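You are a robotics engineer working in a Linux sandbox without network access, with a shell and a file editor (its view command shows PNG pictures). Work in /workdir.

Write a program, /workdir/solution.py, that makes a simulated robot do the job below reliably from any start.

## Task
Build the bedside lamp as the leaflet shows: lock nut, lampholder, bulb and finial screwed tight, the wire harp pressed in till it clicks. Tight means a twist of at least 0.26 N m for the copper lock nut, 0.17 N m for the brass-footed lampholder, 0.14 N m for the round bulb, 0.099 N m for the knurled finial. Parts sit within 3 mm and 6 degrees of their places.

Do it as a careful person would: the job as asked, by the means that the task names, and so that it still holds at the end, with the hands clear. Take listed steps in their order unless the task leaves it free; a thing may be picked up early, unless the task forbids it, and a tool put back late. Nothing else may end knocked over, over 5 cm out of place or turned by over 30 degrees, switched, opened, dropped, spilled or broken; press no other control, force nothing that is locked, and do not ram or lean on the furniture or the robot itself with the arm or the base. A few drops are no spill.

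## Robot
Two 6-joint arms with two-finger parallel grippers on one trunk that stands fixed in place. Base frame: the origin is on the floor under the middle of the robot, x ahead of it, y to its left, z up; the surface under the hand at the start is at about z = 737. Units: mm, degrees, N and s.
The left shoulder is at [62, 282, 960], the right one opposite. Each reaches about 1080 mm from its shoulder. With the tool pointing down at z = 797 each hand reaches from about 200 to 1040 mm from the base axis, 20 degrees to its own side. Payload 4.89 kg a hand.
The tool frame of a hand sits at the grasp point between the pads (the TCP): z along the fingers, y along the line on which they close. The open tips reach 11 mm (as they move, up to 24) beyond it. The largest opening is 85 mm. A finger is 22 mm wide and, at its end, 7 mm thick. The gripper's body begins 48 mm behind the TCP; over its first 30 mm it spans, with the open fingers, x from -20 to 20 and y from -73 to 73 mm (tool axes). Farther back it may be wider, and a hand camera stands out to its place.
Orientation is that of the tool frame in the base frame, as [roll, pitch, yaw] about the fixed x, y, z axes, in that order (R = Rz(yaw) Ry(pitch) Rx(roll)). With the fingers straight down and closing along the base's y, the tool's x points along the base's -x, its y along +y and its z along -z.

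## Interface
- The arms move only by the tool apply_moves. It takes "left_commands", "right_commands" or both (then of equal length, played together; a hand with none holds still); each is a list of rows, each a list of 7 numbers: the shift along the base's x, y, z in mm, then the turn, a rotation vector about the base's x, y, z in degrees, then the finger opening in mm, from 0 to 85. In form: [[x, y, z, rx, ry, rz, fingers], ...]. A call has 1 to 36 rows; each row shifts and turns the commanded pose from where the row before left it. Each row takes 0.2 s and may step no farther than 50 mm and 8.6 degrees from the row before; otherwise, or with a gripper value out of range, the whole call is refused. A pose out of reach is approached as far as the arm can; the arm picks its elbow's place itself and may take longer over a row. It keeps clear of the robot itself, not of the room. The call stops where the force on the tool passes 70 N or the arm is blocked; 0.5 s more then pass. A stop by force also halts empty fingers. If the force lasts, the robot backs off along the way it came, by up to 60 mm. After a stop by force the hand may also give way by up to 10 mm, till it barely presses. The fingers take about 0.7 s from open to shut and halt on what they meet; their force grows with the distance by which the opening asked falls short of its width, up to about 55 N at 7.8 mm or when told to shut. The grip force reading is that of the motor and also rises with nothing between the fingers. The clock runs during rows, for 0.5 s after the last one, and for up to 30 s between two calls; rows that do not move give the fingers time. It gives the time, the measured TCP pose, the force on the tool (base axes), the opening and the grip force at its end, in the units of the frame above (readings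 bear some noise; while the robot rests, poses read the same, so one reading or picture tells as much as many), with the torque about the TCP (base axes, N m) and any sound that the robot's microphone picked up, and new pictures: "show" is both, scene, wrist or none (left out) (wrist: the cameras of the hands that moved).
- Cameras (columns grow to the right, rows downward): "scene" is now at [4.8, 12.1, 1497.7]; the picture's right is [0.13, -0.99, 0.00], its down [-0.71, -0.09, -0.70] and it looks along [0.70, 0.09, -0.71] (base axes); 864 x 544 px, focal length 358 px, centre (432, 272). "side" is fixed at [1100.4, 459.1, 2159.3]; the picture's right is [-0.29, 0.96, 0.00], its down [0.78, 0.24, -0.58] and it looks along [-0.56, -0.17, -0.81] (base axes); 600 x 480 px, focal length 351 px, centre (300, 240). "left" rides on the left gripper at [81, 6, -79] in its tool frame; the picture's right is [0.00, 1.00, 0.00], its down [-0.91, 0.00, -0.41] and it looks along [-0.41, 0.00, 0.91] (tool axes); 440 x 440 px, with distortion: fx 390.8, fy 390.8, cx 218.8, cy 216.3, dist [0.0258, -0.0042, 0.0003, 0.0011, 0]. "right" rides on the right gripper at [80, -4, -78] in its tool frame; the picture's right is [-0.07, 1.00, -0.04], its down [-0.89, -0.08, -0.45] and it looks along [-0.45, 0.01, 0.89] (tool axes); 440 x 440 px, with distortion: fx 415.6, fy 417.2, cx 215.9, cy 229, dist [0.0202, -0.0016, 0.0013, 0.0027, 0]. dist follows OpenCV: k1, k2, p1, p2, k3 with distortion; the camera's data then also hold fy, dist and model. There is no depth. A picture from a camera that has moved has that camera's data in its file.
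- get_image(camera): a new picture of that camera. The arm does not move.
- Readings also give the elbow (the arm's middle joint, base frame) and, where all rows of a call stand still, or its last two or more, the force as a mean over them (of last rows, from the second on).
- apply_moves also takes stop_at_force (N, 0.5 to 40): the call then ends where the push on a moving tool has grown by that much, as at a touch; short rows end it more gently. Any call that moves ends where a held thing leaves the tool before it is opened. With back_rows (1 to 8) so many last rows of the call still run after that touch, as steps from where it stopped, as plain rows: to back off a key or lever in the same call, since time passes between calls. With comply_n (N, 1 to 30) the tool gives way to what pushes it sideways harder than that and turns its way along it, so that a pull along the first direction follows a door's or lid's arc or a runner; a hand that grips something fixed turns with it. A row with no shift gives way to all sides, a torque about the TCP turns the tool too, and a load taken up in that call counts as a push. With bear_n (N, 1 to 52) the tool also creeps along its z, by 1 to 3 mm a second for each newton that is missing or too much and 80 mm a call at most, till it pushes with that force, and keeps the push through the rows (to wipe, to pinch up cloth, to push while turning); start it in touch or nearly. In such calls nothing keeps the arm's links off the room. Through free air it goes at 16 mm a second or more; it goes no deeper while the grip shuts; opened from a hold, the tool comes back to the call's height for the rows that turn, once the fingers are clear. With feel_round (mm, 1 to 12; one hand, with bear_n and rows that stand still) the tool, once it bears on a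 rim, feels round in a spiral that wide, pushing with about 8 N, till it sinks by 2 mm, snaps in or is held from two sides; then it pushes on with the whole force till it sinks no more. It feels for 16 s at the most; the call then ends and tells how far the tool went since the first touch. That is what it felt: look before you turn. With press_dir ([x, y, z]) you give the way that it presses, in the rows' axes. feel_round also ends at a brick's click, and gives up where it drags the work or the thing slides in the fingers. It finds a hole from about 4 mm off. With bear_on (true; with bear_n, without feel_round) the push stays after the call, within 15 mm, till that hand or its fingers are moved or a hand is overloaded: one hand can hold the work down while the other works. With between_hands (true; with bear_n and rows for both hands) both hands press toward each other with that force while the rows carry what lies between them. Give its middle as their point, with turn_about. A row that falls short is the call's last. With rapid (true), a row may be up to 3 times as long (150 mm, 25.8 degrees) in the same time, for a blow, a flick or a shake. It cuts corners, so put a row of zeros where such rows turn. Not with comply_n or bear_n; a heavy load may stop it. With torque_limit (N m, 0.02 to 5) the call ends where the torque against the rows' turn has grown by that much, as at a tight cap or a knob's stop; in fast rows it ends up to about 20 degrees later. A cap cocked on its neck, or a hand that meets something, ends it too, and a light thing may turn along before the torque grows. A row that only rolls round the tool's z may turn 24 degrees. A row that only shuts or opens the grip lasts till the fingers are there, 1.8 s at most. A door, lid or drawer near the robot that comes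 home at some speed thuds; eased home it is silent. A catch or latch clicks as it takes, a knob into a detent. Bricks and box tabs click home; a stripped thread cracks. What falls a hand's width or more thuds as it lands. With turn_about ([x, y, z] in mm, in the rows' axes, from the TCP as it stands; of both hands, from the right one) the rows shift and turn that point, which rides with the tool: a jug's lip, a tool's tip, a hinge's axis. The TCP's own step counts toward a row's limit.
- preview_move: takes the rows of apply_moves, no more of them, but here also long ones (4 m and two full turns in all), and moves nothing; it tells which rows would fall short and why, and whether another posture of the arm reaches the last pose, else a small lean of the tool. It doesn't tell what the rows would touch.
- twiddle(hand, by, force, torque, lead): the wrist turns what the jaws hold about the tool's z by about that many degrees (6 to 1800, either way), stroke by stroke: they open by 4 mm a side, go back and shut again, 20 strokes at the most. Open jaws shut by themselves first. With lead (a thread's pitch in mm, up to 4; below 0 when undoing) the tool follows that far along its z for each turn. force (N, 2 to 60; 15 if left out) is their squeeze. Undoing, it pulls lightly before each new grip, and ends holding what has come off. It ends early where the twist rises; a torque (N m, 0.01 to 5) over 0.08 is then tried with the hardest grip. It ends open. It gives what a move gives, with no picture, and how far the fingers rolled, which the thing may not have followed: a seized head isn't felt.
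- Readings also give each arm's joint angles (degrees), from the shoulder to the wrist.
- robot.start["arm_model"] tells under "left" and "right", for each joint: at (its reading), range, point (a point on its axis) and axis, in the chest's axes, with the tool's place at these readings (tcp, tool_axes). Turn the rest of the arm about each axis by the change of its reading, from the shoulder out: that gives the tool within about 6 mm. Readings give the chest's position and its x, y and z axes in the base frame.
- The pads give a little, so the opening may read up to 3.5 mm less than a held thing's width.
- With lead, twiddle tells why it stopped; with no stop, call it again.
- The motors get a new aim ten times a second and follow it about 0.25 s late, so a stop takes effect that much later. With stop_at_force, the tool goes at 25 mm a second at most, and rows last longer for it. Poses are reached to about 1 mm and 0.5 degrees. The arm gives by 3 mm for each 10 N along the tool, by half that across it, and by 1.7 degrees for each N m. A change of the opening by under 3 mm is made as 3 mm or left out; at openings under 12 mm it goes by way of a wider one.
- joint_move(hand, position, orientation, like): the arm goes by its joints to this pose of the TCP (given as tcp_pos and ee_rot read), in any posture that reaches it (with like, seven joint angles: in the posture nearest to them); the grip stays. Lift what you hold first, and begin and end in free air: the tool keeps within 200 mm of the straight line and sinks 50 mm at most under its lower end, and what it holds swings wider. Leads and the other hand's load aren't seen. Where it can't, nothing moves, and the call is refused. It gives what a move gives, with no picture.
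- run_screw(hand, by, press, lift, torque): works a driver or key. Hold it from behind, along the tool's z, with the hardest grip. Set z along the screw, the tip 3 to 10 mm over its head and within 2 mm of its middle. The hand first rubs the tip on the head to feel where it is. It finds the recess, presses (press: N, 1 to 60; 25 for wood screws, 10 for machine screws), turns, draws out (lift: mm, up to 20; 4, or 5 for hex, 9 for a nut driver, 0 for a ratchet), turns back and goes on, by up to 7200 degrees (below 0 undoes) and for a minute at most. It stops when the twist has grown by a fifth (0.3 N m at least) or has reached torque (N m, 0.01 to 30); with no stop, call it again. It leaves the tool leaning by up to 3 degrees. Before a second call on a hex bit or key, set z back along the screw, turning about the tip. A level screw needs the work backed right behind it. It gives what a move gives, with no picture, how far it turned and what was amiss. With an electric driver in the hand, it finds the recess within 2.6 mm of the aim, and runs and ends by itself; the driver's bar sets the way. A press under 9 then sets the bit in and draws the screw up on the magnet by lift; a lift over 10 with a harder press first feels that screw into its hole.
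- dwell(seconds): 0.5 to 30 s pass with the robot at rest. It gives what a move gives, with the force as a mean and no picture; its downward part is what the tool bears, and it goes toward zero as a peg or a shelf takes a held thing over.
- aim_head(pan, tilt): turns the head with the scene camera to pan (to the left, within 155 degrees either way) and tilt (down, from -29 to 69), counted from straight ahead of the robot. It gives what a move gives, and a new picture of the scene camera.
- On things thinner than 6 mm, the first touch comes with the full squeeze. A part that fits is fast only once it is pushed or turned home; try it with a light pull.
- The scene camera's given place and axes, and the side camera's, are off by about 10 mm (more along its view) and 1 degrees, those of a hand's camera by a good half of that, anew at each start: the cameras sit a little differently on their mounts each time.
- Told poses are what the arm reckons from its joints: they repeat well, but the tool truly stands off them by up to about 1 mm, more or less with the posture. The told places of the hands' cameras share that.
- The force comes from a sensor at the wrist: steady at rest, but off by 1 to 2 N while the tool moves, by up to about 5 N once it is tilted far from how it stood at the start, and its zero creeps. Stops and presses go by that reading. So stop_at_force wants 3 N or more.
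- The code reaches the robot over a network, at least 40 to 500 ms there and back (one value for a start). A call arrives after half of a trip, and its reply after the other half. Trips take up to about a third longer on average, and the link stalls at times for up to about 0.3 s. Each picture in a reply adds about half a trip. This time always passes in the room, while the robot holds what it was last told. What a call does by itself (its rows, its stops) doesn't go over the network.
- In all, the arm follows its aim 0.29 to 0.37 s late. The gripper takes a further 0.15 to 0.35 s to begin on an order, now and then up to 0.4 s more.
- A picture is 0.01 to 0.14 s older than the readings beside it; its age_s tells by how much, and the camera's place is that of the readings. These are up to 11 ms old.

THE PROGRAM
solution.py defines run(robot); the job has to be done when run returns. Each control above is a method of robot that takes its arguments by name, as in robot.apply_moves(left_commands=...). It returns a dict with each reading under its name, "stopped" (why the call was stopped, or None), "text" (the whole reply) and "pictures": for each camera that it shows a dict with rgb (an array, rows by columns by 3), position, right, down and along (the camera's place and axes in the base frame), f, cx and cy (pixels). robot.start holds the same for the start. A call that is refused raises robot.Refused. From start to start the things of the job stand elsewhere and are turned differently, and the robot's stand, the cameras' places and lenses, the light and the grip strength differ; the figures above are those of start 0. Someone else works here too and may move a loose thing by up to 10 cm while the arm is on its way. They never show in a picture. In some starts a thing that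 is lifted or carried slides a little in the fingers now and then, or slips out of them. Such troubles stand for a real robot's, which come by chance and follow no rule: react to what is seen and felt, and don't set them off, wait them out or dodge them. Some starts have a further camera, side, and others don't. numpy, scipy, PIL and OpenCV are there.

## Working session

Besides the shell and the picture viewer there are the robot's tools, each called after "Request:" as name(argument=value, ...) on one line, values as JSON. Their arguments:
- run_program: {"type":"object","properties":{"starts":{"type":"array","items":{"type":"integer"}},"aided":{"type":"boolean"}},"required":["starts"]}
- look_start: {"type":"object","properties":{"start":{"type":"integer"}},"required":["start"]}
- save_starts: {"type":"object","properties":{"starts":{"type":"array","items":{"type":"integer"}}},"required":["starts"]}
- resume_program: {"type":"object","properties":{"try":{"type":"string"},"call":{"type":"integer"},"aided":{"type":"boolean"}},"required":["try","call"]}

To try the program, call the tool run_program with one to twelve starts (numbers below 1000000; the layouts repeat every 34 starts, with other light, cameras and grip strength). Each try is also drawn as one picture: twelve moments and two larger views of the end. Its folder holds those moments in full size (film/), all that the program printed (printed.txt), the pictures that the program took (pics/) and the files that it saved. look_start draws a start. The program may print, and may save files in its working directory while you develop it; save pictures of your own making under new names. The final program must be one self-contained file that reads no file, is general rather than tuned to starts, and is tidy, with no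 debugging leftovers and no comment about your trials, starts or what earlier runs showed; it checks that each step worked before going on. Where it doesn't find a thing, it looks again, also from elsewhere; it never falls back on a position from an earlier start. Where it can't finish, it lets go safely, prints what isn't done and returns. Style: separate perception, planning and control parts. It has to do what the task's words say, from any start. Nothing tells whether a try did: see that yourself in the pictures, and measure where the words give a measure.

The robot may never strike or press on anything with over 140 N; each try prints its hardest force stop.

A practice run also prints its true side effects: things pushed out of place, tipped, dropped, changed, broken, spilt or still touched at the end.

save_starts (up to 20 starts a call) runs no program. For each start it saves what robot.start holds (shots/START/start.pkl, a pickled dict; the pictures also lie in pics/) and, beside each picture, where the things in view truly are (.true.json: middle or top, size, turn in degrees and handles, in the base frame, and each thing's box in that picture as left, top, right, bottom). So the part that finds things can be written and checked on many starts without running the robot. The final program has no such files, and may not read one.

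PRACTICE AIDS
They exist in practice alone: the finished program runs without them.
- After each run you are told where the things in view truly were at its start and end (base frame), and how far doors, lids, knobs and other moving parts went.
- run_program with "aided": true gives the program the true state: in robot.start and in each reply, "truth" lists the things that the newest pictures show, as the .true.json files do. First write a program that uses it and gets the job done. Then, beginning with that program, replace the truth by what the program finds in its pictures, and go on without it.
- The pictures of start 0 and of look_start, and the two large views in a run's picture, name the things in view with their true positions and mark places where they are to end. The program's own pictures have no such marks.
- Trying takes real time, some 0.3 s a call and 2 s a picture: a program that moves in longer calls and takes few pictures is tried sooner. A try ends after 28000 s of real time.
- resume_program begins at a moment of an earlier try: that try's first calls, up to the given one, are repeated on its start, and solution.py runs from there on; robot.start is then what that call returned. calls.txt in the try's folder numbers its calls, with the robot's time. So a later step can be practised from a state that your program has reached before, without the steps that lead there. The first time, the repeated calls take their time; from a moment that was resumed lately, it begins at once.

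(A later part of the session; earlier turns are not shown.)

```bash
cd /workdir && sed -n 301,560p src/30_planning.py
```

```text
    return [grasp for grasp in grasps if not grasp.nudges] or grasps[:1]


def saddle_heading(scene):
    """The heading of the saddle at which the hand that brings the harp can lean in the harp's plane."""
    return bearing(scene.lamp.pose.p - shoulder(nearer_hand(scene.block.middle)) * [1, 0.7, 1])


def plan_seating(scene, terrain, step, grasp):
    """The best heading of the part on the lamp, with its cost."""
    kind = step.kind
    rise = (scene.lamp.shape.height - step.landing) * scene.scale + 25
    options = []
    for yaw in {'harp': (0, 180), 'shade': range(30, 360, 60)}.get(kind.name, range(0, 360, 15)):
        pose = scene.on_lamp(kind, step.landing, yaw).pose
        tool = grasp.tool_for(pose)
        cost = terrain.cost(grasp.hand, tool.shifted(Z * 2), grasp.width + FINGER_ROOM, rise)
        if kind.name == 'saddle':
            cost += 0.4 * abs(wrap(bearing(pose.R[:, 0]) - saddle_heading(scene), 180))
        if kind.perches and cost < np.inf:
            cost += 5 * max(wound(grasp.hand, tool) - 40, 0)
        options.append((cost, yaw))
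    return min(options)


def wound(hand, tool):
    """How far the wrist is rolled in the sense that tightens."""
    return -SIDES[hand] * posture(hand, tool, slack=180).joints[5]


def plan_mounting(scene, step, grasps):
    """The best of the grasps with which the part can go straight on the lamp, or None."""
    terrain = Terrain(scene, grasps[0].thing)
    least, best = np.inf, None
    for grasp in grasps:
        if grasp.cost < least and grasp.lean < step.kind.most_lean:
            cost = grasp.cost + plan_seating(scene, terrain, step, grasp)[0] + 0.1 * grasp.lean
            least, best = min((least, best), (cost, Move(grasp)), key=first)
    return best


def table_spots(scene, inset):
    """A grid of spots that lie so far inside the mat."""
    lines = [np.arange(low + inset, high - inset, 10.0) for low, high in MAT.T]
    return scene.bench(list(itertools.product(*lines, [0])))


def free_spots(scene, terrain, hand, radius, count=8):
    """Roomy spots off the lamp's way that this hand and the one nearer to the lamp can reach; the best first."""
    spots = table_spots(scene, 45)
    lane = np.linspace(scene.lamp.pose.p, scene.lamp.pose.p if scene.site is None else scene.site, 16)
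    room = np.minimum(terrain.room(spots), cdist(spots, lane).min(1) - FOOT_RADIUS) - radius
    builder = nearer_hand(lane[-1])
    to_builder = length((spots - shoulder(builder))[:, :2])
    merit = (np.minimum(room, 70) - 0.6 * np.maximum(to_builder - 840, 0)
             - 0.15 * np.maximum(reach_of(spots)[1] - 880, 0) - 0.8 * np.maximum(190 - length(spots - lane[-1]), 0))

    def trouble(name, spot):
        return min(75, *(terrain.cost(name, Pose(spot + Z * 26, tool_axes(yaw)), 35) for yaw in range(0, 360, 60)))

    chosen = []
    for i in sorted(np.flatnonzero(room > 12), key=lambda k: -merit[k]):
        if all(length(spots[i] - other) > 40 for _, other in chosen):
            chosen.append((trouble(builder, spots[i]) + 2 * trouble(hand, spots[i]) - merit[i], spots[i]))
    return [spot for _, spot in sorted(chosen, key=first)[:count]]


def plan_set_down(terrain, spots, grasp, axes):
    """Poses in which the part can be set down tilted as in these axes, with their costs, the best first."""
    options = []
    for yaw in range(0, 360, 20):
        pose = grasp.held.at(Pose(R=turn(Z * yaw) @ axes)).resting(np.zeros(3)).pose
        for rank, spot in enumerate(spots):
            cost = terrain.cost(grasp.hand, grasp.tool_for(pose.shifted(spot + Z * 2)), grasp.width + FINGER_ROOM)
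            options.append((cost + 2 * rank + 0.01 * abs(wrap(yaw)), pose.shifted(spot)))
    return sorted((option for option in options if option[0] < np.inf), key=first)


def plan_turning(scene, grasps):
    """A move that leaves the part nearer to upright, or None.

    A lying part is stood up, leaning so little that it rocks upright; an inverted one is laid on its side.
    """
    thing = grasps[0].thing
    terrain = Terrain(scene, thing)
    spots = {hand: free_spots(scene, terrain, hand, thing.reach, 5) for hand in SIDES}
    least, best = np.inf, None
    for tilt, grasp in itertools.product((0, 8, 16, 24) if thing.tilt < 135 else (85,), grasps):
        up = grasp.held.pose.axis
        own = grasp.cost + (tilt if thing.tilt < 135 else 0)
        if own < least and abs(up[1]) < 0.2 and tilt < grasp.lean < tilt + 76:
            axes = swing(turn(unit(np.cross(up, -Z)) * tilt) @ up, Z) @ grasp.held.pose.R
            for cost, goal in plan_set_down(terrain, spots[grasp.hand], grasp, axes)[:1]:
                least, best = min((least, best), (own + cost, Move(grasp, goal)), key=first)
    return best


def plan_shifting(scene, grasps, suits=lambda scene, part: True):
    """A move that takes the part, lying as it does, to a free spot and a heading that suit, or None."""
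    if grasps and grasps[0].nudges:
        return Move(grasps[0])
    for hand in dict.fromkeys(grasp.hand for grasp in grasps):
        for grasp in [grasp for grasp in grasps if grasp.hand == hand][:2]:
            thing, tried = grasp.thing, []
            terrain = Terrain(scene, thing)
            spots = free_spots(scene, terrain, hand, length(thing.footprint[:, 0] - thing.middle[:2]).max())
            for _, goal in plan_set_down(terrain, spots, grasp, thing.pose.R):
                if len(tried) < 8 and all(length(goal.p - other.p) > 90 or (
                        thing.lying and angle_between(goal.axis, other.axis) > 50) for other in tried):
                    tried.append(goal)
                    after, part = copy.copy(scene), thing.at(goal)
                    after.swap(thing, part)
                    if suits(after, part):
                        return Move(grasp, goal)
    return None


def plan_part(scene, step, thing):
    """The next move that brings a part nearer to its place on the lamp, or None."""
    def progress(state, grasps):
        if not grasps or grasps[0].nudges:
            return None
        return plan_mounting(state, step, grasps) or (plan_turning(state, grasps) if thing.tilt > 40 else None)

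    grasps = plan_grasps(scene, thing)
    return progress(scene, grasps) or plan_shifting(
        scene, grasps, lambda state, part: progress(state, plan_grasps(state, part)))


def plan_harp_aside(scene, harp, thing):
    """How one hand can hold the harp out of the way while the other fetches a part from beside it.

    Gives the harp's move and the part's, or None.
    """
    without = copy.copy(scene)
    without.swap(harp, None)
    terrain = Terrain(without)
    for hand in sorted(SIDES, key=lambda name: length(thing.middle - shoulder(name))):
        helper = other_hand(hand)
        without.waiting_arm = None
        if not plan_grasps(without, thing, [hand]):
            continue
        spots = sorted(free_spots(without, terrain, helper, 10, 20), key=lambda spot: -SIDES[helper] * spot[1])
        for grasp in plan_grasps(scene, harp, [helper])[:2]:
            for _, goal in plan_set_down(terrain, [spot + Z * 6 for spot in spots[:6]], grasp, harp.pose.R)[:12:3]:
                without.waiting_arm = posture(helper, grasp.tool_for(goal), slack=5)
                waiting = copy.copy(without)
                waiting.swap(None, harp.at(goal))
                move = plan_shifting(waiting, plan_grasps(waiting, thing, [hand]))
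                if move:
                    return Move(grasp, goal), move
    return None


def neighbours(scene, thing):
    """The parts that may be in the way of a hand that takes this one, the nearest first."""
    gaps = [(length(other.middle - thing.middle) - other.reach, other) for other in scene.loose if other is not thing]
    return [other for gap, other in sorted(gaps, key=first) if gap < 110]


def shut_in(scene, step):
    """The parts by the lamp that no hand could take once this step's part is on it."""
    near = [thing for thing in scene.loose if thing.kind.name not in (step.kind.name, 'harp')
            and length(level(thing.middle - scene.lamp.pose.p)) < 190]
    if not near or step.seat < SADDLE_SEAT:
        return []
    after = copy.copy(scene)
    axes = scene.lamp.pose.R if scene.lamp.kind.period else turn(Z * saddle_heading(scene))
    after.lamp, after.loose = scene.lamp_with(step.kind, step.seat, axes), []
    return [thing for thing in near if sum(not grasp.nudges for grasp in plan_grasps(after, thing)) < 3]


def plan_site(scene):
    """A spot for the lamp within a hand's working reach, and the parts that are in the way; or None, []."""
    lamp, radius = scene.lamp, FOOT_RADIUS * scene.scale
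    parts = [thing for thing in scene.loose if thing.kind.name != 'harp']
    fixtures = Terrain(scene, lamp, *parts)
    spots = table_spots(scene, radius + 5) if scene.site is None else scene.site[None]
    options = [(np.inf, None, [])]
    for spot, near, far in zip(spots, *reach_of(spots)):
        lane = np.linspace(lamp.pose.p, spot, 24)
        room = fixtures.room(lane) - radius
        if near < WORKING_REACH - 8 and far < 960 and room[-1] > 25 and room.min() > min(6, room[0] - 2):
            gaps = {part: cdist(lane[:, :2], part.footprint[:, 0]).min(1) - radius for part in parts}
            in_way = [part for part, gap in gaps.items() if gap.min() < min(8, gap[0] - 1)
                      or gap[-1] < (65 if part.lying or part.kind.perches or part.kind.name == 'saddle' else 28)]
            cost = 0.4 * max(far - 850, 0) + 0.1 * length(spot - lamp.pose.p) + 0.5 * max(60 - room[-1], 0)
            options.append((cost + sum(25 + part.reach for part in in_way), spot, in_way))
    return min(options, key=first)[1:]


def plan_sliding(scene, site):
    """The grasp on the lamp's rod with which it can be taken straight to the site, or None."""
    terrain, way = Terrain(scene, scene.lamp), (site - scene.lamp.pose.p) * [1, 1, 0]
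    options = [(grasp.cost + 0.2 * grasp.lean + max(terrain.cost(grasp.hand, grasp.tool.shifted(way * share), grasp.opening)
                                                    for share in (0.25, 0.5, 0.75, 1)), grasp)
               for grasp in plan_grasps(scene, scene.lamp)]
    return min([(np.inf, None), *options], key=first)[1]


def plan_screwing(scene, part):
    """The grasp from straight above with which a part on the lamp is turned, with the wrist rolled to its middle."""
    hand = nearer_hand(part.middle)
    axes = tool_axes(wound(hand, Pose(part.handle + Z * 15, tool_axes(0))))
    return make_grasp(hand, part, part.kind.holds[0], axes, scene.table)


def plan_sightings(scene, grasp, part):
    """Two poses, to either side, from which the hand that holds the part over the lamp sees the lamp's top."""
    top = scene.lamp.place(Z * scene.lamp.shape.height)
    over = grasp.tool_for(Pose(top + Z * 25, part.pose.R))
    ahead, aside = heading(tool_yaw(over)), heading(tool_yaw(over) + 90)
    poses = []
    for side in (-1, 1):
        options = [(angle_between(pose.inverse(top) - HAND_CAMERA, HAND_GAZE) - 0.6 * across + 0.1 * abs(along), pose)
                   for across, along in itertools.product((42, 25, 0), (-25, 0, 25, 50))
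                   for pose in [over.shifted(aside * side * across + ahead * along)] if posture(grasp.hand, pose)]
        poses.append(min(options, key=first, default=(0, over))[1])
    return poses


def plan_looks(scene, target, distance, tilts, count):
    """Viewpoints of one hand on a target that lie well apart, as (hand, poses)."""
    terrain, hand = Terrain(scene), nearer_hand(target)
    chosen = []
    for more, tilt, yaw in itertools.product((0, 30, 70, 140), tilts, (0, -35, 35, -70, 70)):
        axes = tool_axes(bearing(target - shoulder(hand)) + yaw, tilt)
        pose = Pose(target - axes @ (HAND_CAMERA + (distance + more) * HAND_GAZE), axes)
        stance = pose.p[2] > scene.table + 110 and posture(hand, pose)
        apart = all(length(pose(HAND_CAMERA) - other(HAND_CAMERA)) > 70 for other in chosen)
        if stance and apart and len(chosen) < count and terrain.clearance(stance, WIDE_OPEN) > terrain.ROOMY:
            chosen.append(pose)
    return hand, chosen


def survey_poses(hand, height):
    """Two rows of poses that look down on the hand's half of the table, then three that look across it."""
    side = SIDES[hand]
    rows = [(680, 50, -20, -9), (690, 195, 10, -10), (690, 345, -10, -10),
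            (825, 345, -15, 0), (810, 195, 10, 0), (770, 65, -15, 3),
            (790, 290, -45, 25), (715, 40, 0, 30), (740, -30, 32, 18)]
    poses = []
    for x, y, yaw, tilt in rows:
        pose = Pose((x + 15 * side * (y < 100), 85 + side * y, height), tool_axes(side * yaw, tilt))
        poses += [nearer for back in range(0, 120, 15) for nearer in [pose.shifted(-X * back)] if posture(hand, nearer)][:1]
    return poses


def search_spots(scene):
    """Spots all over the kit's part of the bench."""
    lines = [np.linspace(low + 70, high - 100, count) for (low, high), count in zip(OWN_BENCH.T, (3, 5))]
    return scene.bench([(x, y, 0) for y in lines[1] for x in lines[0]])
```

```bash
cd /workdir && sed -n 560,810p src/20_perception.py; cat dev/hooks.py
```

```text
        def free(thing):
            return not any(overlap(thing, other) for other in taken)

        guesses = [guess for guess in guesses if free(guess[1])]
        score, found = 0, None
        for rank, starts in enumerate([hints, *itertools.islice(gather(guesses, 20 if freedom else 7), 9)]):
            if rank > 3 and score > SURE:
                break
            for start in starts:
                thing = self.sight.fit(start, freedom or resting_freedom(start), (9, 5, 2.5, 1.5)[not freedom:])
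                score, found = max((score, found), (self.sight.score(thing), thing), key=first)
        if found and kind.rolls and any(tilts):
            found = best_roll(self.sight, found, scene.table)
        return score, found


def gather(guesses, within):
    """Groups of unlike guesses for one place, the place with the most votes first."""
    guesses = sorted(guesses, key=first, reverse=True)
    while guesses:
        votes = np.array([merit for merit, _ in guesses]) ** 2
        centres = np.array([thing.handle if thing.kind.rolls else thing.middle for _, thing in guesses])
        apart = cdist(centres, centres)
        gaps = apart[((apart < within) @ votes + votes).argmax()]
        starts = []
        for (_, thing), gap in zip(guesses, gaps):
            if gap < within and all(length(thing.pose.p - other.pose.p) > 2.5 or not np.allclose(thing.pose.R, other.pose.R)
                                    for other in starts):
                starts.append(thing)
        yield starts[:4]
        guesses = [guess for guess, gap in zip(guesses, gaps) if gap > within + 3]


def harp_in(block, sight):
    """The harp that stands in one end of the block, with its score."""
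    fits = []
    for yaw in (0, 180):
        pose = block.pose @ Pose(R=turn(Z * yaw)) @ Pose(np.array(HARP_IN_BLOCK) * block.scale)
        fits.append(sight.fit(Thing(KINDS['harp'], pose, block.scale), Freedom((2, 2, 1), (2, 2, 2), pivot=pose.p)))
    return max(((sight.score(thing), thing) for thing in fits), key=first)


def find_leaflet(spots, table):
    """The leaning sheet on which most of the spots lie, a little oversized, or None."""
    spots = spots[(spots[:, 2] > table + 15) & (spots[:, 2] < table + LEAFLET_LENGTH)]
    if len(spots) < 30:
        return None
    a, b, c = spots[np.random.default_rng(0).integers(len(spots), size=(3, 200))]
    normals = unit(np.cross(b - a, c - a))
    on = abs(spots @ normals.T - (a * normals).sum(1)) < 4 * (length(normals) > 0.5)
    spots = spots[on[:, on.sum(0).argmax()]]
    spots = spots[length(spots - np.median(spots, axis=0)) < LEAFLET_LENGTH]
    middle = spots.mean(0)
    normal = np.linalg.svd(spots - middle, full_matrices=False)[2][2]
    normal *= np.sign(normal[2])
    across = unit(np.cross(Z, normal))
    up = np.cross(normal, across)
    low, high = np.percentile((spots - middle) @ across, [1, 99])
    foot = middle + across * (low + high) / 2 + up * (table - middle[2]) / max(up[2], 0.3)
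    half = (high - low) / 2 + 30
    sheet = Shape(box((-half, 0, -3), (half, LEAFLET_LENGTH, 0), 'white'))
    return Thing(Kind('leaflet', sheet), Pose(foot, np.c_[across, up, normal]), 1.0)


def adjust(camera, views, things, known):
    """Fits the camera's mount together with the places of upright things, the table's height and
    the kit's scale; returns the last two."""
    things = list(things)
    sights = [Sight(views, [other for other in known if other is not thing]) for thing in things]
    spread = np.r_[[2] * 3, np.radians([0.3] * 3), 5, 0.03, [3] * (2 * len(things))]
    moved = np.zeros(len(spread))
    for reach in (3.5, 2.5, 1.5, 1.5):
        rows = []
        for i, (thing, sight) in enumerate(zip(things, sights)):
            for outline in sight.outlines(thing):
                eye, pull, (gaps, trust) = outline.view.pose, outline.pull(), outline.gaps(reach)
                own = np.zeros((len(pull), len(things), 2))
                own[:, i] = pull[:, :2]
                rows.append(np.c_[-pull @ eye.R, np.cross(pull, outline.points - eye.p) @ eye.R, pull[:, 2],
                                  ((outline.points - thing.pose.p) * pull).sum(1), own.reshape(len(pull), -1),
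                                  gaps, trust * outline.weights / np.sqrt(outline.weights.sum() + 100)])
        if not rows:
            break
        rows = np.vstack(rows)
        step = robust_step(rows[:, :-2] * spread, rows[:, -2], rows[:, -1], reach / 2.5, moved)
        moved += step
        step = step * spread
        camera.mount = camera.mount @ Pose(step[:3], turn(np.degrees(step[3:6])))
        things = [Thing(thing.kind, thing.pose.shifted(np.r_[shift, step[6]]), thing.scale * (1 + step[7]))
                  for thing, shift in zip(things, step[8:].reshape(-1, 2))]
    return things[0].pose.p[2], things[0].scale


def overlap(a, b):
    """Whether the two things would stand in each other."""
    if length(a.middle - b.middle) > a.reach + b.reach:
        return False
    small, large = sorted((a, b), key=lambda thing: thing.reach)
    depth = cv2.pointPolygonTest(large.footprint, tuple(small.middle[:2]), True)
    return depth > (14 if KINDS['bulb'] in (a.kind, b.kind) else -2)


class Scene:
    """What is known of the table: the loose parts, the lamp as far as it is built and the fixtures."""

    def __init__(self):
        self.table, self.scale = 737, 0.975  # first guesses, till they are measured
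        self.leaflet = self.block = self.lamp = None
        self.loose = []
        self.mistaken = []  # finds that a close look did not bear out
        self.fumbled = []  # tool poses at which a grasp has failed
        self.surroundings = None  # height map of what stands beside the kit
        self.site = None  # where the lamp is about to be moved
        self.waiting_arm = None  # posture of an arm that holds something aside

    def things(self, *without):
        return [thing for thing in (self.leaflet, self.block, self.lamp, *self.loose) if thing and thing not in without]

    @property
    def bench(self):
        """The frame of the work place."""
        return Pose(self.block.pose.p, turn(Z * wrap(bearing(self.block.pose.R[:, 1]), 180)))

    def may_hold_parts(self, point, margin=0):
        """Whether the point is on this kit's part of the bench and not behind its leaflet."""
        across, _, before = self.leaflet.pose.inverse(point) if self.leaflet else (0, 0, 0)
        if before < -margin - 15 and abs(across) < self.leaflet.reach / 2:
            return False
        if not self.block:
            return abs(across) < 470 + margin and 420 - margin < point[0] < 1150 + margin
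        place = self.bench.inverse(point)[:2]
        return (place > OWN_BENCH[0] - margin).all() and (place < OWN_BENCH[1] + margin).all()

    def swap(self, old, new):
        self.loose = [thing for thing in self.loose if thing is not old] + ([new] if new else [])

    def refine(self, by_camera):
        """Settles the cameras' mounts, the table's height and the kit's scale, and fits everything anew."""
        standing = [self.lamp] + [thing for thing in self.loose if not thing.lying and thing.kind.period != 180]
        table, scale = np.mean([adjust(camera, views, standing, self.things()) for camera, views in by_camera.items()], 0)
        views = [view for own in by_camera.values() for view in own]

        def anew(thing):
            start = Thing(thing.kind, thing.pose.shifted(Z * (table - self.table)), scale / APPARENT_SCALE)
            return Sight(views, self.things(thing)).fit(start, resting_freedom(thing))

        self.lamp, self.block, *self.loose = [anew(thing) for thing in (self.lamp, self.block, *self.loose)]
        self.table, self.scale = table, scale / APPARENT_SCALE

    def on_lamp(self, kind, height, yaw=0.0):
        """A part of this kind on the lamp's axis, at a nominal height."""
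        place = np.r_[self.lamp.pose.p[:2], self.lamp.pose.p[2] + height * self.scale]
        return Thing(kind, Pose(place, self.lamp.pose.R @ turn(Z * yaw)), self.scale)

    def lamp_with(self, kind, height, axes):
        """The lamp with one more part. The first part that isn't round gives the lamp its heading."""
        lamp = self.lamp
        pose = lamp.pose if lamp.kind.period else Pose(lamp.pose.p, turn(Z * bearing(axes[:, 0])))
        part = kind.shape.solid(Pose(Z * height, turn(Z * bearing(pose.R.T @ axes[:, 0]))))
        return Thing(replace(lamp.kind, shape=Shape(lamp.shape.solid(), part), period=lamp.kind.period or kind.period),
                     pose, lamp.scale)


def sight_resting(sight, thing):
    """The thing as it is seen to rest at about the place expected, or None if it isn't there."""
    freedom = resting_freedom(thing)
    backing, seen = sight.track(thing, replace(freedom, shift=(6, 6, 0.5), turn=np.minimum(freedom.turn, (1.5, 1.5, 10))))
    return seen if backing > BACKED else None


def comes_to_rest(thing, table):
    """How a part that is let go on the table ends: one that leans a little rocks upright on its lowest point."""
    if thing.tilt > 35:
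        return thing
    pose = thing.pose.turned(swing(thing.pose.axis, Z), thing.points[thing.points[:, 2].argmin()])
    return thing.at(Pose(np.r_[pose.p[:2], table], pose.R))


def find_on_lamp(sight, scene, step, felt):
    """The step's part at the height on the lamp that the views bear out best; None if it is neither felt nor seen."""
    kind = step.kind
    heights = np.arange(step.seat, step.entry + 2, 2.0)
    yaws = {'harp': (0,), 'shade': (30, 90), 'saddle': range(0, 180, 5)}.get(kind.name, (0,))
    guesses = [scene.on_lamp(kind, height, yaw) for height in heights for yaw in yaws]
    part = max(guesses, key=lambda guess: sight.backing(guess) * (0.3 + sight.hue(guess)))
    sway = 3 if kind.name in ('harp', 'shade') else 0.5
    turns = (sway, sway, 8 if kind.period else 0)
    part = sight.fit(part, Freedom((0.7, 0.7, 2), turns, pivot=part.place(Z * part.shape.height)))
    return part if sight.backing(part) > (BACKED / 2 if felt else WELL_BACKED) else None


def sits_right(scene, step, part, home=False):
    """Whether the part is down where it should be once it is set on, or screwed home."""
    place = scene.on_lamp(step.kind, step.seat if home else step.landing)
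    return part is not None and part.tilt < 7 and part.pose.p[2] < place.pose.p[2] + 3


def centre_on_lamp(sight, scene, part):
    """The part on the lamp, placed by fitting both together; the lamp's place is updated too."""
    both = scene.lamp_with(part.kind, (part.pose.p[2] - scene.lamp.pose.p[2]) / scene.scale, part.pose.R)
    scene.lamp = scene.lamp.at(locate_lamp(sight, both)[1].pose)
    part = part.at(Pose(np.r_[scene.lamp.pose.p[:2], part.pose.p[2]]))
    return sight.fit(part, Freedom((0.5, 0.5, 1)))


def locate_lamp(sight, lamp):
    """The lamp fitted to the views, with its backing. It keeps its heading, which most views don't show."""
    return sight.track(lamp, Freedom((4, 4, 0.7)), good=0.3, tries=6)


def turn_to_saddle(sight, lamp):
    """The lamp turned to the heading that its saddle shows, or None if no heading stands out."""
    def turned(yaw):
        return lamp.at(lamp.pose @ Pose(R=turn(Z * yaw)))

    def saddle_on(whole):
        return Thing(KINDS['saddle'], Pose(whole.place(Z * SADDLE_SEAT), whole.pose.R), whole.scale)

    def beside(whole):
        return Sight(sight.views, [*sight.others, whole])

    yaws = np.arange(-90, 90, 3)
    backings = np.array([beside(whole).backing(saddle_on(whole), 300) for whole in map(turned, yaws)])
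    yaw = yaws[backings.argmax()]
    saddle = beside(turned(yaw)).fit(saddle_on(turned(yaw)), Freedom((0.7, 0.7, 1), (0, 0, 3)))
    rival = backings[abs(wrap(yaws - yaw, 180)) > 15].max()
    if beside(turned(yaw)).backing(saddle, 300) < max(BACKED, rival + 0.1):
        return None
    return turned(bearing(lamp.pose.R.T @ saddle.pose.R[:, 0]))


def locate_held(views, held):
    """The pose in the hand of what it holds, with its backing.

    One camera tells little of the distance, so that stays near what was expected unless the thing
    has visibly slid.
    """
    sight = Sight(view.from_tool() for view in views)
    ray = unit((held.handle - sight.views[0].pose.p) * [1, 0, 1])
    axes = np.c_[np.cross(Y, ray), Y, ray]
    sway = 5 if held.kind.rolls or held.kind.period else 0.7
    backing, found = sight.track(held, Freedom((3, 1.2, 2), (sway, 7, sway), 0.005, axes, held.handle))
    slid = (found.handle - held.handle) @ axes
    if abs(slid[0]) < 1.2 and abs(slid[2]) < 3:
        found = found.at(found.pose.shifted(-0.7 * slid[2] * ray))
    return backing, found


# ======== development hooks (not part of the final program) ========
import pickle as _pk, traceback as _tb, time as _tm, io as _io, zlib as _zl, base64 as _b64
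np.set_printoptions(suppress=True, precision=1, linewidth=200)
_NAMES={'round lamp foot':'foot','brass foot cup':'cup','maple barrel':'barrel','brass ring':'ring','glazed ball':'ball','walnut cone':'cone','black neck sleeve':'sleeve','harp saddle':'saddle','linen shade':'shade','copper lock nut':'nut','brass-footed lampholder':'lampholder','round bulb':'bulb','wire harp':'harp','knurled finial':'finial'}
class _D: n=0; f=None; truth=[]; clock=0; depth=0; looks=[]; job=None
def _log(*a):
    if _D.f is None: _D.f=open('log.txt','w',buffering=1)
    import re
    print(_D.n,f'{_D.clock:.0f}',re.sub(r' *\]',']',re.sub(r'\[ ','[',re.sub(' +',' ',' '.join(map(str,a))))).replace('. ',' ').replace('.]',']'),file=_D.f)
def _fp(p): return f'{p.p} ax{np.round(p.axis*57.3,1)} yaw{bearing(p.R[:,0]):.1f}'
def _cmp(th):
    if th is None: return 'None'
    s=f'{th.kind.name} mid{th.middle} tilt{th.tilt:.1f} dir{bearing(th.pose.R[:,2 if th.lying else 0]):.0f}'
    c=[t for t in _D.truth if _NAMES.get(t['name'])==th.kind.name]
    if c:
        t=min(c,key=lambda t:length(np.array(t['centre'])-th.middle))
        s+=f" ERR{th.middle-t['centre']} Ttilt{t.get('tilt')} Tyaw{t.get('yaw')}"
    return s
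class _Rob:
    def __init__(s,r): s._r=r; s.start=r.start; s.Refused=r.Refused
    def __getattr__(s,name):
        f=getattr(s._r,name)
        def call(**k):
            try: r=f(**k)
            except Exception as e:
                _log('REFUSED',name,e,k); raise
            _D.n+=1; _D.clock=r.get('clock',_D.clock)
            if name=='get_image': _D.truth=r.get('truth') or []
            else:
                hs=[h for h in SIDES if h+'_commands' in k] or [k.get('hand','left')]
                for h in hs:
                    rows=np.array(k.get(h+'_commands',[[0]*7])); o={a:b for a,b in k.items() if 'commands' not in a}
                    x=[l for l in r['text'].splitlines() if any(w in l for w in('heard','reach','short','slid'))]
                    _log(f"    {h[0]}{len(rows):2d} d{rows[:,:6].sum(0)} g{rows[-1,6]} {' '.join(a[:4]+str(b) for a,b in o.items())} -> {np.array(r[h+'_tcp_pos'])} F{np.array(r[h+'_contact_force'])} Tz{r[h+'_wrist_torque'][2]:.2f} w{r[h+'_grip_width']} {r[h+'_gripper_force']}N",('STOP:'+r['stopped'][11:].replace('hand): the ','')[:45]) if r['stopped'] else '',*x)
            return r
        return call
_STATIC={id(v):('K',k) for k,v in KINDS.items()}
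_STATIC.update({id(v):('S',i) for i,v in enumerate(STEPS)})
_STATIC.update({id(v.shape):('H',k) for k,v in KINDS.items()})
_STATIC.update({id(h):('O',(k,i)) for k,v in KINDS.items() for i,h in enumerate(v.holds)})
class _P(_pk.Pickler):
    def persistent_id(s,o):
        if isinstance(o,_Rob): return ('R',0)
        if isinstance(o,type) and globals().get(o.__name__) is o and o.__module__==Pose.__module__: return ('C',o.__name__)
        return _STATIC.get(id(o))
class _U(_pk.Unpickler):
    robot=None
    def persistent_load(s,p):
        t,k=p
        return s.robot if t=='R' else globals()[k] if t=='C' else KINDS[k] if t=='K' else STEPS[k] if t=='S' else KINDS[k].shape if t=='H' else KINDS[k[0]].holds[k[1]]
Thing.__getstate__=lambda s:{k:v for k,v in s.__dict__.items() if k not in('points','footprint')}
def _dumps(o):
    b=_io.BytesIO(); _P(b).dump(o); return _zl.compress(b.getvalue(),1)
def _loads(b,robot=None):
    u=_U(_io.BytesIO(_zl.decompress(b))); u.robot=robot; return u.load()
def _wrap(owner,name,before=None,after=None):
    f=globals().get(name) if owner is None else getattr(owner,name,None)
    if f is None: return
    def g(*a,**k):
        if before:
            m=before(*a,**k)
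            if m is not None: _log('>',name,m)
        t=_tm.process_time()
        try: r=f(*a,**k)
        except Snag as e:
            if not getattr(e,'logged',0): _log('!!SNAG in',name,e); e.logged=1
            raise
        except Exception as e:
            if not getattr(e,'logged',0): _log('!!EXC',_tb.format_exc()); e.logged=1
            raise
        if after: _log('<',name,after(r,*a,**k),f'({_tm.process_time()-t:.1f}s)')
        return r
    if owner is None: globals()[name]=g
    else: setattr(owner,name,g)
def _fg(g): return g and f'{g.hand} {g.thing.kind.name} tool {_fp(g.tool)} lean{g.lean:.0f} cost{g.cost:.0f} held{g.held.pose.p}'
def _fm(m): return m and f'{_fg(m.grasp)} goal {m.goal and _fp(m.goal)}'
def _look(v,arm):
    _D.looks.append(dict(n=_D.n,hand=arm.hand,tool=arm.pose,opening=arm.opening,held=arm.grasp and arm.grasp.held.kind.name!='foot' and arm.grasp.held,truth=_D.truth)); return arm.hand
def _save(job,tag):
    open(f'state{_D.n:04d}_{tag}.pk','wb').write(_dumps(job)); open('looks.pk','wb').write(_dumps(_D.looks))
def _build(job,step):
    _save(job,step.kind.name)
    if _STOP and step.kind.name==_STOP: raise KeyboardInterrupt
    return f'=========== {step.kind.name}'
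def _scene(r,job,*a): return f'table {job.scene.table:.1f} scale {job.scene.scale:.3f}\n'+'\n'.join('        '+_cmp(t) for t in job.scene.things())
def _install():
    _wrap(Arm,'look',None,_look)
    _wrap(Job,'build',_build)
    _wrap(Job,'survey',lambda j:'',_scene)
    _wrap(Job,'take',lambda j,g:_fg(g))
    for n in 'put_on screw_home check_lamp put_back make_room slide_lamp set_down sweep withdraw sight_saddle'.split(): _wrap(Job,n,lambda *a,**k:'')
    _wrap(Job,'confirm',lambda j,d:[t.kind.name for t in d] or None)
    _wrap(Job,'sight_load',None,lambda r,j,arm,v:_cmp(arm.load))
    _wrap(Search,'find',None,lambda r,s,k,*a,**kk:f'{k.name} {r[0]:.2f} {_cmp(r[1])}')
    _wrap(Sight,'track',None,lambda r,s,t,*a,**k:f'{t.kind.name} backing {r[0]:.2f} hue {s.hue(r[1]):.2f} moved{r[1].handle-t.handle} turned{turn_vector(r[1].pose.R@t.pose.R.T)}')
    _wrap(None,'sight_resting',None,lambda r,*a:_cmp(r))
    _wrap(None,'locate_lamp',None,lambda r,s,l:f'{r[0]:.2f} moved{r[1].pose.p-l.pose.p} {_cmp(r[1])}')
    _wrap(None,'turn_to_saddle',None,lambda r,s,l:f"{bearing(l.pose.R[:,0]):.1f} -> {r and round(bearing(r.pose.R[:,0]),1)} true {[t.get('yaw') for t in _D.truth if t['name']=='harp saddle']}")
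    _wrap(None,'find_on_lamp',None,lambda r,s,sc,st,*a:r and f'{s.backing(r):.2f} over seat {r.pose.p[2]-sc.on_lamp(st.kind,st.seat).pose.p[2]:.1f} {_cmp(r)}')
    _wrap(None,'centre_on_lamp',None,lambda r,s,sc,p:f'moved{r.pose.p-p.pose.p} {_cmp(r)}')
    _wrap(None,'plan_part',None,lambda r,*a:_fm(r))
    _wrap(None,'plan_site',None,lambda r,*a:f'{r[0]} {[t.kind.name for t in r[1]]}')
    _wrap(None,'enter',lambda arm,m,d:_fp(m),lambda r,arm,m,d:f'at {arm.load.pose.p-m.p}')
    _wrap(None,'lower',None,lambda r,arm,h:f'over {arm.load.pose.p[2]-h:.1f}')
    for n in 'centre_by_touch press_till_click start_thread tighten screw_down'.split(): _wrap(None,n,lambda *a,**k:'',lambda r,*a,**k:r)
def run(robot):
    _install(); rob=_Rob(robot); t0=_tm.time()
    if _STATE:
        _D.n=_CALL; job=_loads(_b64.b64decode(_STATE),rob); fresh=Job(rob)
        for k,v in fresh.__dict__.items(): job.__dict__.setdefault(k,v)
        for k,v in fresh.scene.__dict__.items(): job.scene.__dict__.setdefault(k,v)
        Job.survey=lambda j:None
        for h,arm in job.arms.items():
            for k,v in fresh.arms[h].__dict__.items(): arm.__dict__.setdefault(k,v)
    else: job=Job(rob)
    try: job.run()
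    except KeyboardInterrupt: print('stopped before',_STOP)
    except Exception: _log(_tb.format_exc()); print(_tb.format_exc()[-600:])
    finally:
        _save(job,'end'); print(f'calls {_D.n} clock {_D.clock:.0f} cpu {_tm.process_time():.0f}')
```

```bash
cd /workdir && ls runs | tail -12; cat dev/ed.py; cat dev/tw.sh dev/lg.sh; for r in runs/025*; do echo $r; cat $r/printed.txt | cut -c1-150 | head -12; done
```

```text
023_start53
023_start54
023_start55
025_start45
025_start47
025_start48
025_start49
025_start50
025_start51
025_start52
025_start53
025_start54
import glob
def rep(old,new,count=1):
    hits=[f for f in sorted(glob.glob('/workdir/src/*.py'))+['/workdir/dev/hooks.py'] if old in open(f).read()]
    n=sum(open(f).read().count(old) for f in hits)
    if n!=count and count: print('!!! found',n,'times:',old[:90]); return
    for f in hits: s=open(f).read(); open(f,'w').write(s.replace(old,new))
def redef(start,new):
    "replace the def/class block that begins with this text"
    hits=[f for f in sorted(glob.glob('/workdir/src/*.py')) if '\n'+start in open(f).read()]
    if len(hits)!=1 or open(hits[0]).read().count('\n'+start)!=1: print('!!! block',len(hits),start); return
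    L=open(hits[0]).read().split('\n');i=next(k for k,l in enumerate(L) if l.startswith(start));ind=len(start)-len(start.lstrip());j=i+1
    while j<len(L) and (not L[j].strip() or len(L[j])-len(L[j].lstrip())>ind): j+=1
    if new:
        while not L[j-1].strip(): j-=1
    L[i:j]=new.strip('\n').split('\n') if new else []
    open(hits[0],'w').write('\n'.join(L))
#!/bin/sh
# tw.sh RUN LO HI : twist curve
/workdir/dev/lg.sh $1 $2 $3 a | grep -E "^[0-9]+ [lr] ?[0-9]" | awk -v k=${4:-1} '{match($0,/d\[[^]]*\]/); d=substr($0,RSTART,RLENGTH); n=split(d,a," "); gsub(/\]/,"",a[n]); s+=a[n]; match($0,/Tz[-0-9.]*/); t=substr($0,RSTART+2,RLENGTH-2); if (NR%k==0) printf "%.0f:%d ", -s, t*100}'; echo
#!/bin/sh
# lg.sh RUN LO HI [a]   (a: with moves)
awk -v lo=$2 -v hi=$3 '$1+0>=lo && $1+0<=hi && $1~/^[0-9]/' /workdir/runs/$1/log.txt | grep -v '< look' | if [ "$4" = a ]; then cat; else grep -Ev '^[0-9]+ [0-9]+ +[lr] ?[0-9]+ d\[[^S]*N *$'; fi | sed -E 's/^([0-9]+) [0-9]+ +/\1 /; s/ \([0-4]\.[0-9]s\)//; s/force on the tool changed.*/touch/' | cut -c1-${W:-190}
runs/025_start45
The nut is tight at 0.55 N m.
The lampholder is tight at 0.80 N m.
The bulb is tight at 0.36 N m.
The finial is tight at 0.28 N m.
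The lamp is built.
calls 777 clock 1766 cpu 139
runs/025_start47
The nut is tight at 0.53 N m.
The lampholder is tight at 0.59 N m.
The bulb is tight at 0.34 N m.
Snag: the lamp is not where it was.
Snag: stopped in row 13 (right hand): the held thing left the tool; the commanded pose is now the measured one.
Snag: the lamp is not where it was.
Snag: the left hand has no free way.
Snag: the left hand has no free way.
Snag: the left hand has no free way.
Snag: the left hand has no free way.
Snag: the left hand has no free way.
Snag: the left hand has no free way.
runs/025_start48
The nut is tight at 0.37 N m.
Snag: stopped in row 7 (left hand): the held thing left the tool; the commanded pose is now the measured one.
The lampholder is tight at 0.47 N m.
Snag: the bulb is not where it was.
Snag: the bulb is not where it was.
The bulb is tight at 0.32 N m.
Snag: the lamp is not where it was.
Snag: the right hand has no free way.
Snag: the right hand has no free way.
Snag: the right hand has no free way.
Snag: the right hand has no free way.
Snag: the right hand has no free way.
runs/025_start49
The nut is tight at 0.67 N m.
The lampholder is tight at 0.88 N m.
Snag: the bulb does not sit in its place.
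The bulb is tight at 0.42 N m.
Snag: stopped in row 8 (left hand): the held thing left the tool; the commanded pose is now the measured one.
Snag: stopped in row 13 (left hand): the held thing left the tool; the commanded pose is now the measured one.
The finial is tight at 0.28 N m.
The lamp is built.
calls 950 clock 1893 cpu 171
runs/025_start50
The nut is tight at 0.51 N m.
The lampholder is tight at 0.37 N m.
The bulb is tight at 0.38 N m.
Snag: the finial is not where it was.
The finial is tight at 0.26 N m.
The lamp is built.
calls 709 clock 1344 cpu 120
runs/025_start51
Snag: the nut does not get tight.
The nut is tight at 0.34 N m.
The lampholder is tight at 0.55 N m.
The bulb is tight at 0.53 N m.
The finial is tight at 0.26 N m.
The lamp is built.
calls 1266 clock 2110 cpu 112
runs/025_start52
The nut is tight at 0.40 N m.
The lampholder is tight at 0.52 N m.
The bulb is tight at 0.47 N m.
Snag: the lamp is not where it was.
Snag: the lamp is not where it was.
Snag: the lamp is not where it was.
Snag: the lamp is not where it was.
The finial is tight at 0.25 N m.
The lamp is built.
calls 996 clock 2174 cpu 167
runs/025_start53
Snag: the sleeve is not to be seen.
Snag: the sleeve is not to be seen.
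Snag: the sleeve is not to be seen.
Snag: the sleeve is not to be seen.
Snag: the sleeve is not to be seen.
Snag: the sleeve is not to be seen.
Snag: the sleeve is not to be seen.
Snag: the sleeve is not to be seen.
Snag: the sleeve is not to be seen.
Not done: cup, barrel, ring, ball, ring, cone, sleeve, saddle, nut, lampholder, bulb, harp, shade, finial.
calls 1570 clock 2962 cpu 667
runs/025_start54
The nut is tight at 0.53 N m.
The lampholder is tight at 0.55 N m.
Snag: the hand met something above the bulb.
Snag: the hand met something above the bulb.
Snag: the hand met something above the bulb.
Snag: the bulb does not sit in its place.
Snag: the bulb is not to be seen.
Snag: the bulb is not to be seen.
Snag: the bulb is not to be seen.
Snag: the bulb is not to be seen.
Snag: the bulb is not to be seen.
Not done: bulb, harp, shade, finial.
```

```bash
cd /workdir && grep -n "tighten" runs/025_start51/log.txt | head -30 | cut -c1-80 | tr '\n' ';'; echo; for r in 45 47 48 49 50 52 54; do echo $r; grep "tighten" runs/025_start$r/log.txt | grep '<' | awk '{printf "%s:%.2f ", $1,$5}'; echo; done
```

```text
460:282 605 > tighten ;475:296 621 < tighten 0.03 (0.0s);480:300 630 > tighten ;495:314 646 < tighten 0.04 (0.1s);508:326 674 > tighten ;523:340 691 < tighten 0.04 (0.1s);528:344 700 > tighten ;543:358 716 < tighten 0.04 (0.1s);559:373 769 > tighten ;594:407 806 < tighten 0.32 (0.2s);599:411 814 > tighten ;634:445 850 < tighten 0.3 (0.1s);639:449 857 > tighten ;674:483 892 < tighten 0.31 (0.1s);679:487 898 > tighten ;714:521 934 < tighten 0.31 (0.1s);719:525 940 > tighten ;754:559 976 < tighten 0.28 (0.2s);759:563 983 > tighten ;794:597 1019 < tighten 0.29000000000000004 (0.2s);845:633 1080 > tighten ;880:667 1116 < tighten 0.3 (0.2s);885:671 1122 > tighten ;920:705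 1158 < tighten 0.29000000000000004 (0.2s);925:709 1165 > tighten ;960:743 1201 < tighten 0.29000000000000004 (0.2s);965:747 1208 > tighten ;1000:781 1243 < tighten 0.32 (0.2s);1005:785 1249 > tighten ;1040:819 1286 < tighten 0.30000000000000004 (0.2s);
45
382:0.55 525:0.80 606:0.36 772:0.28 
47
319:0.53 422:0.59 499:0.34 
48
368:0.37 503:0.47 637:0.32 
49
354:0.25 384:0.67 492:0.88 656:0.42 945:0.28 
50
346:0.51 446:0.37 525:0.38 704:0.26 
52
380:0.40 488:0.52 565:0.47 991:0.25 
54
375:0.53 480:0.55 
```

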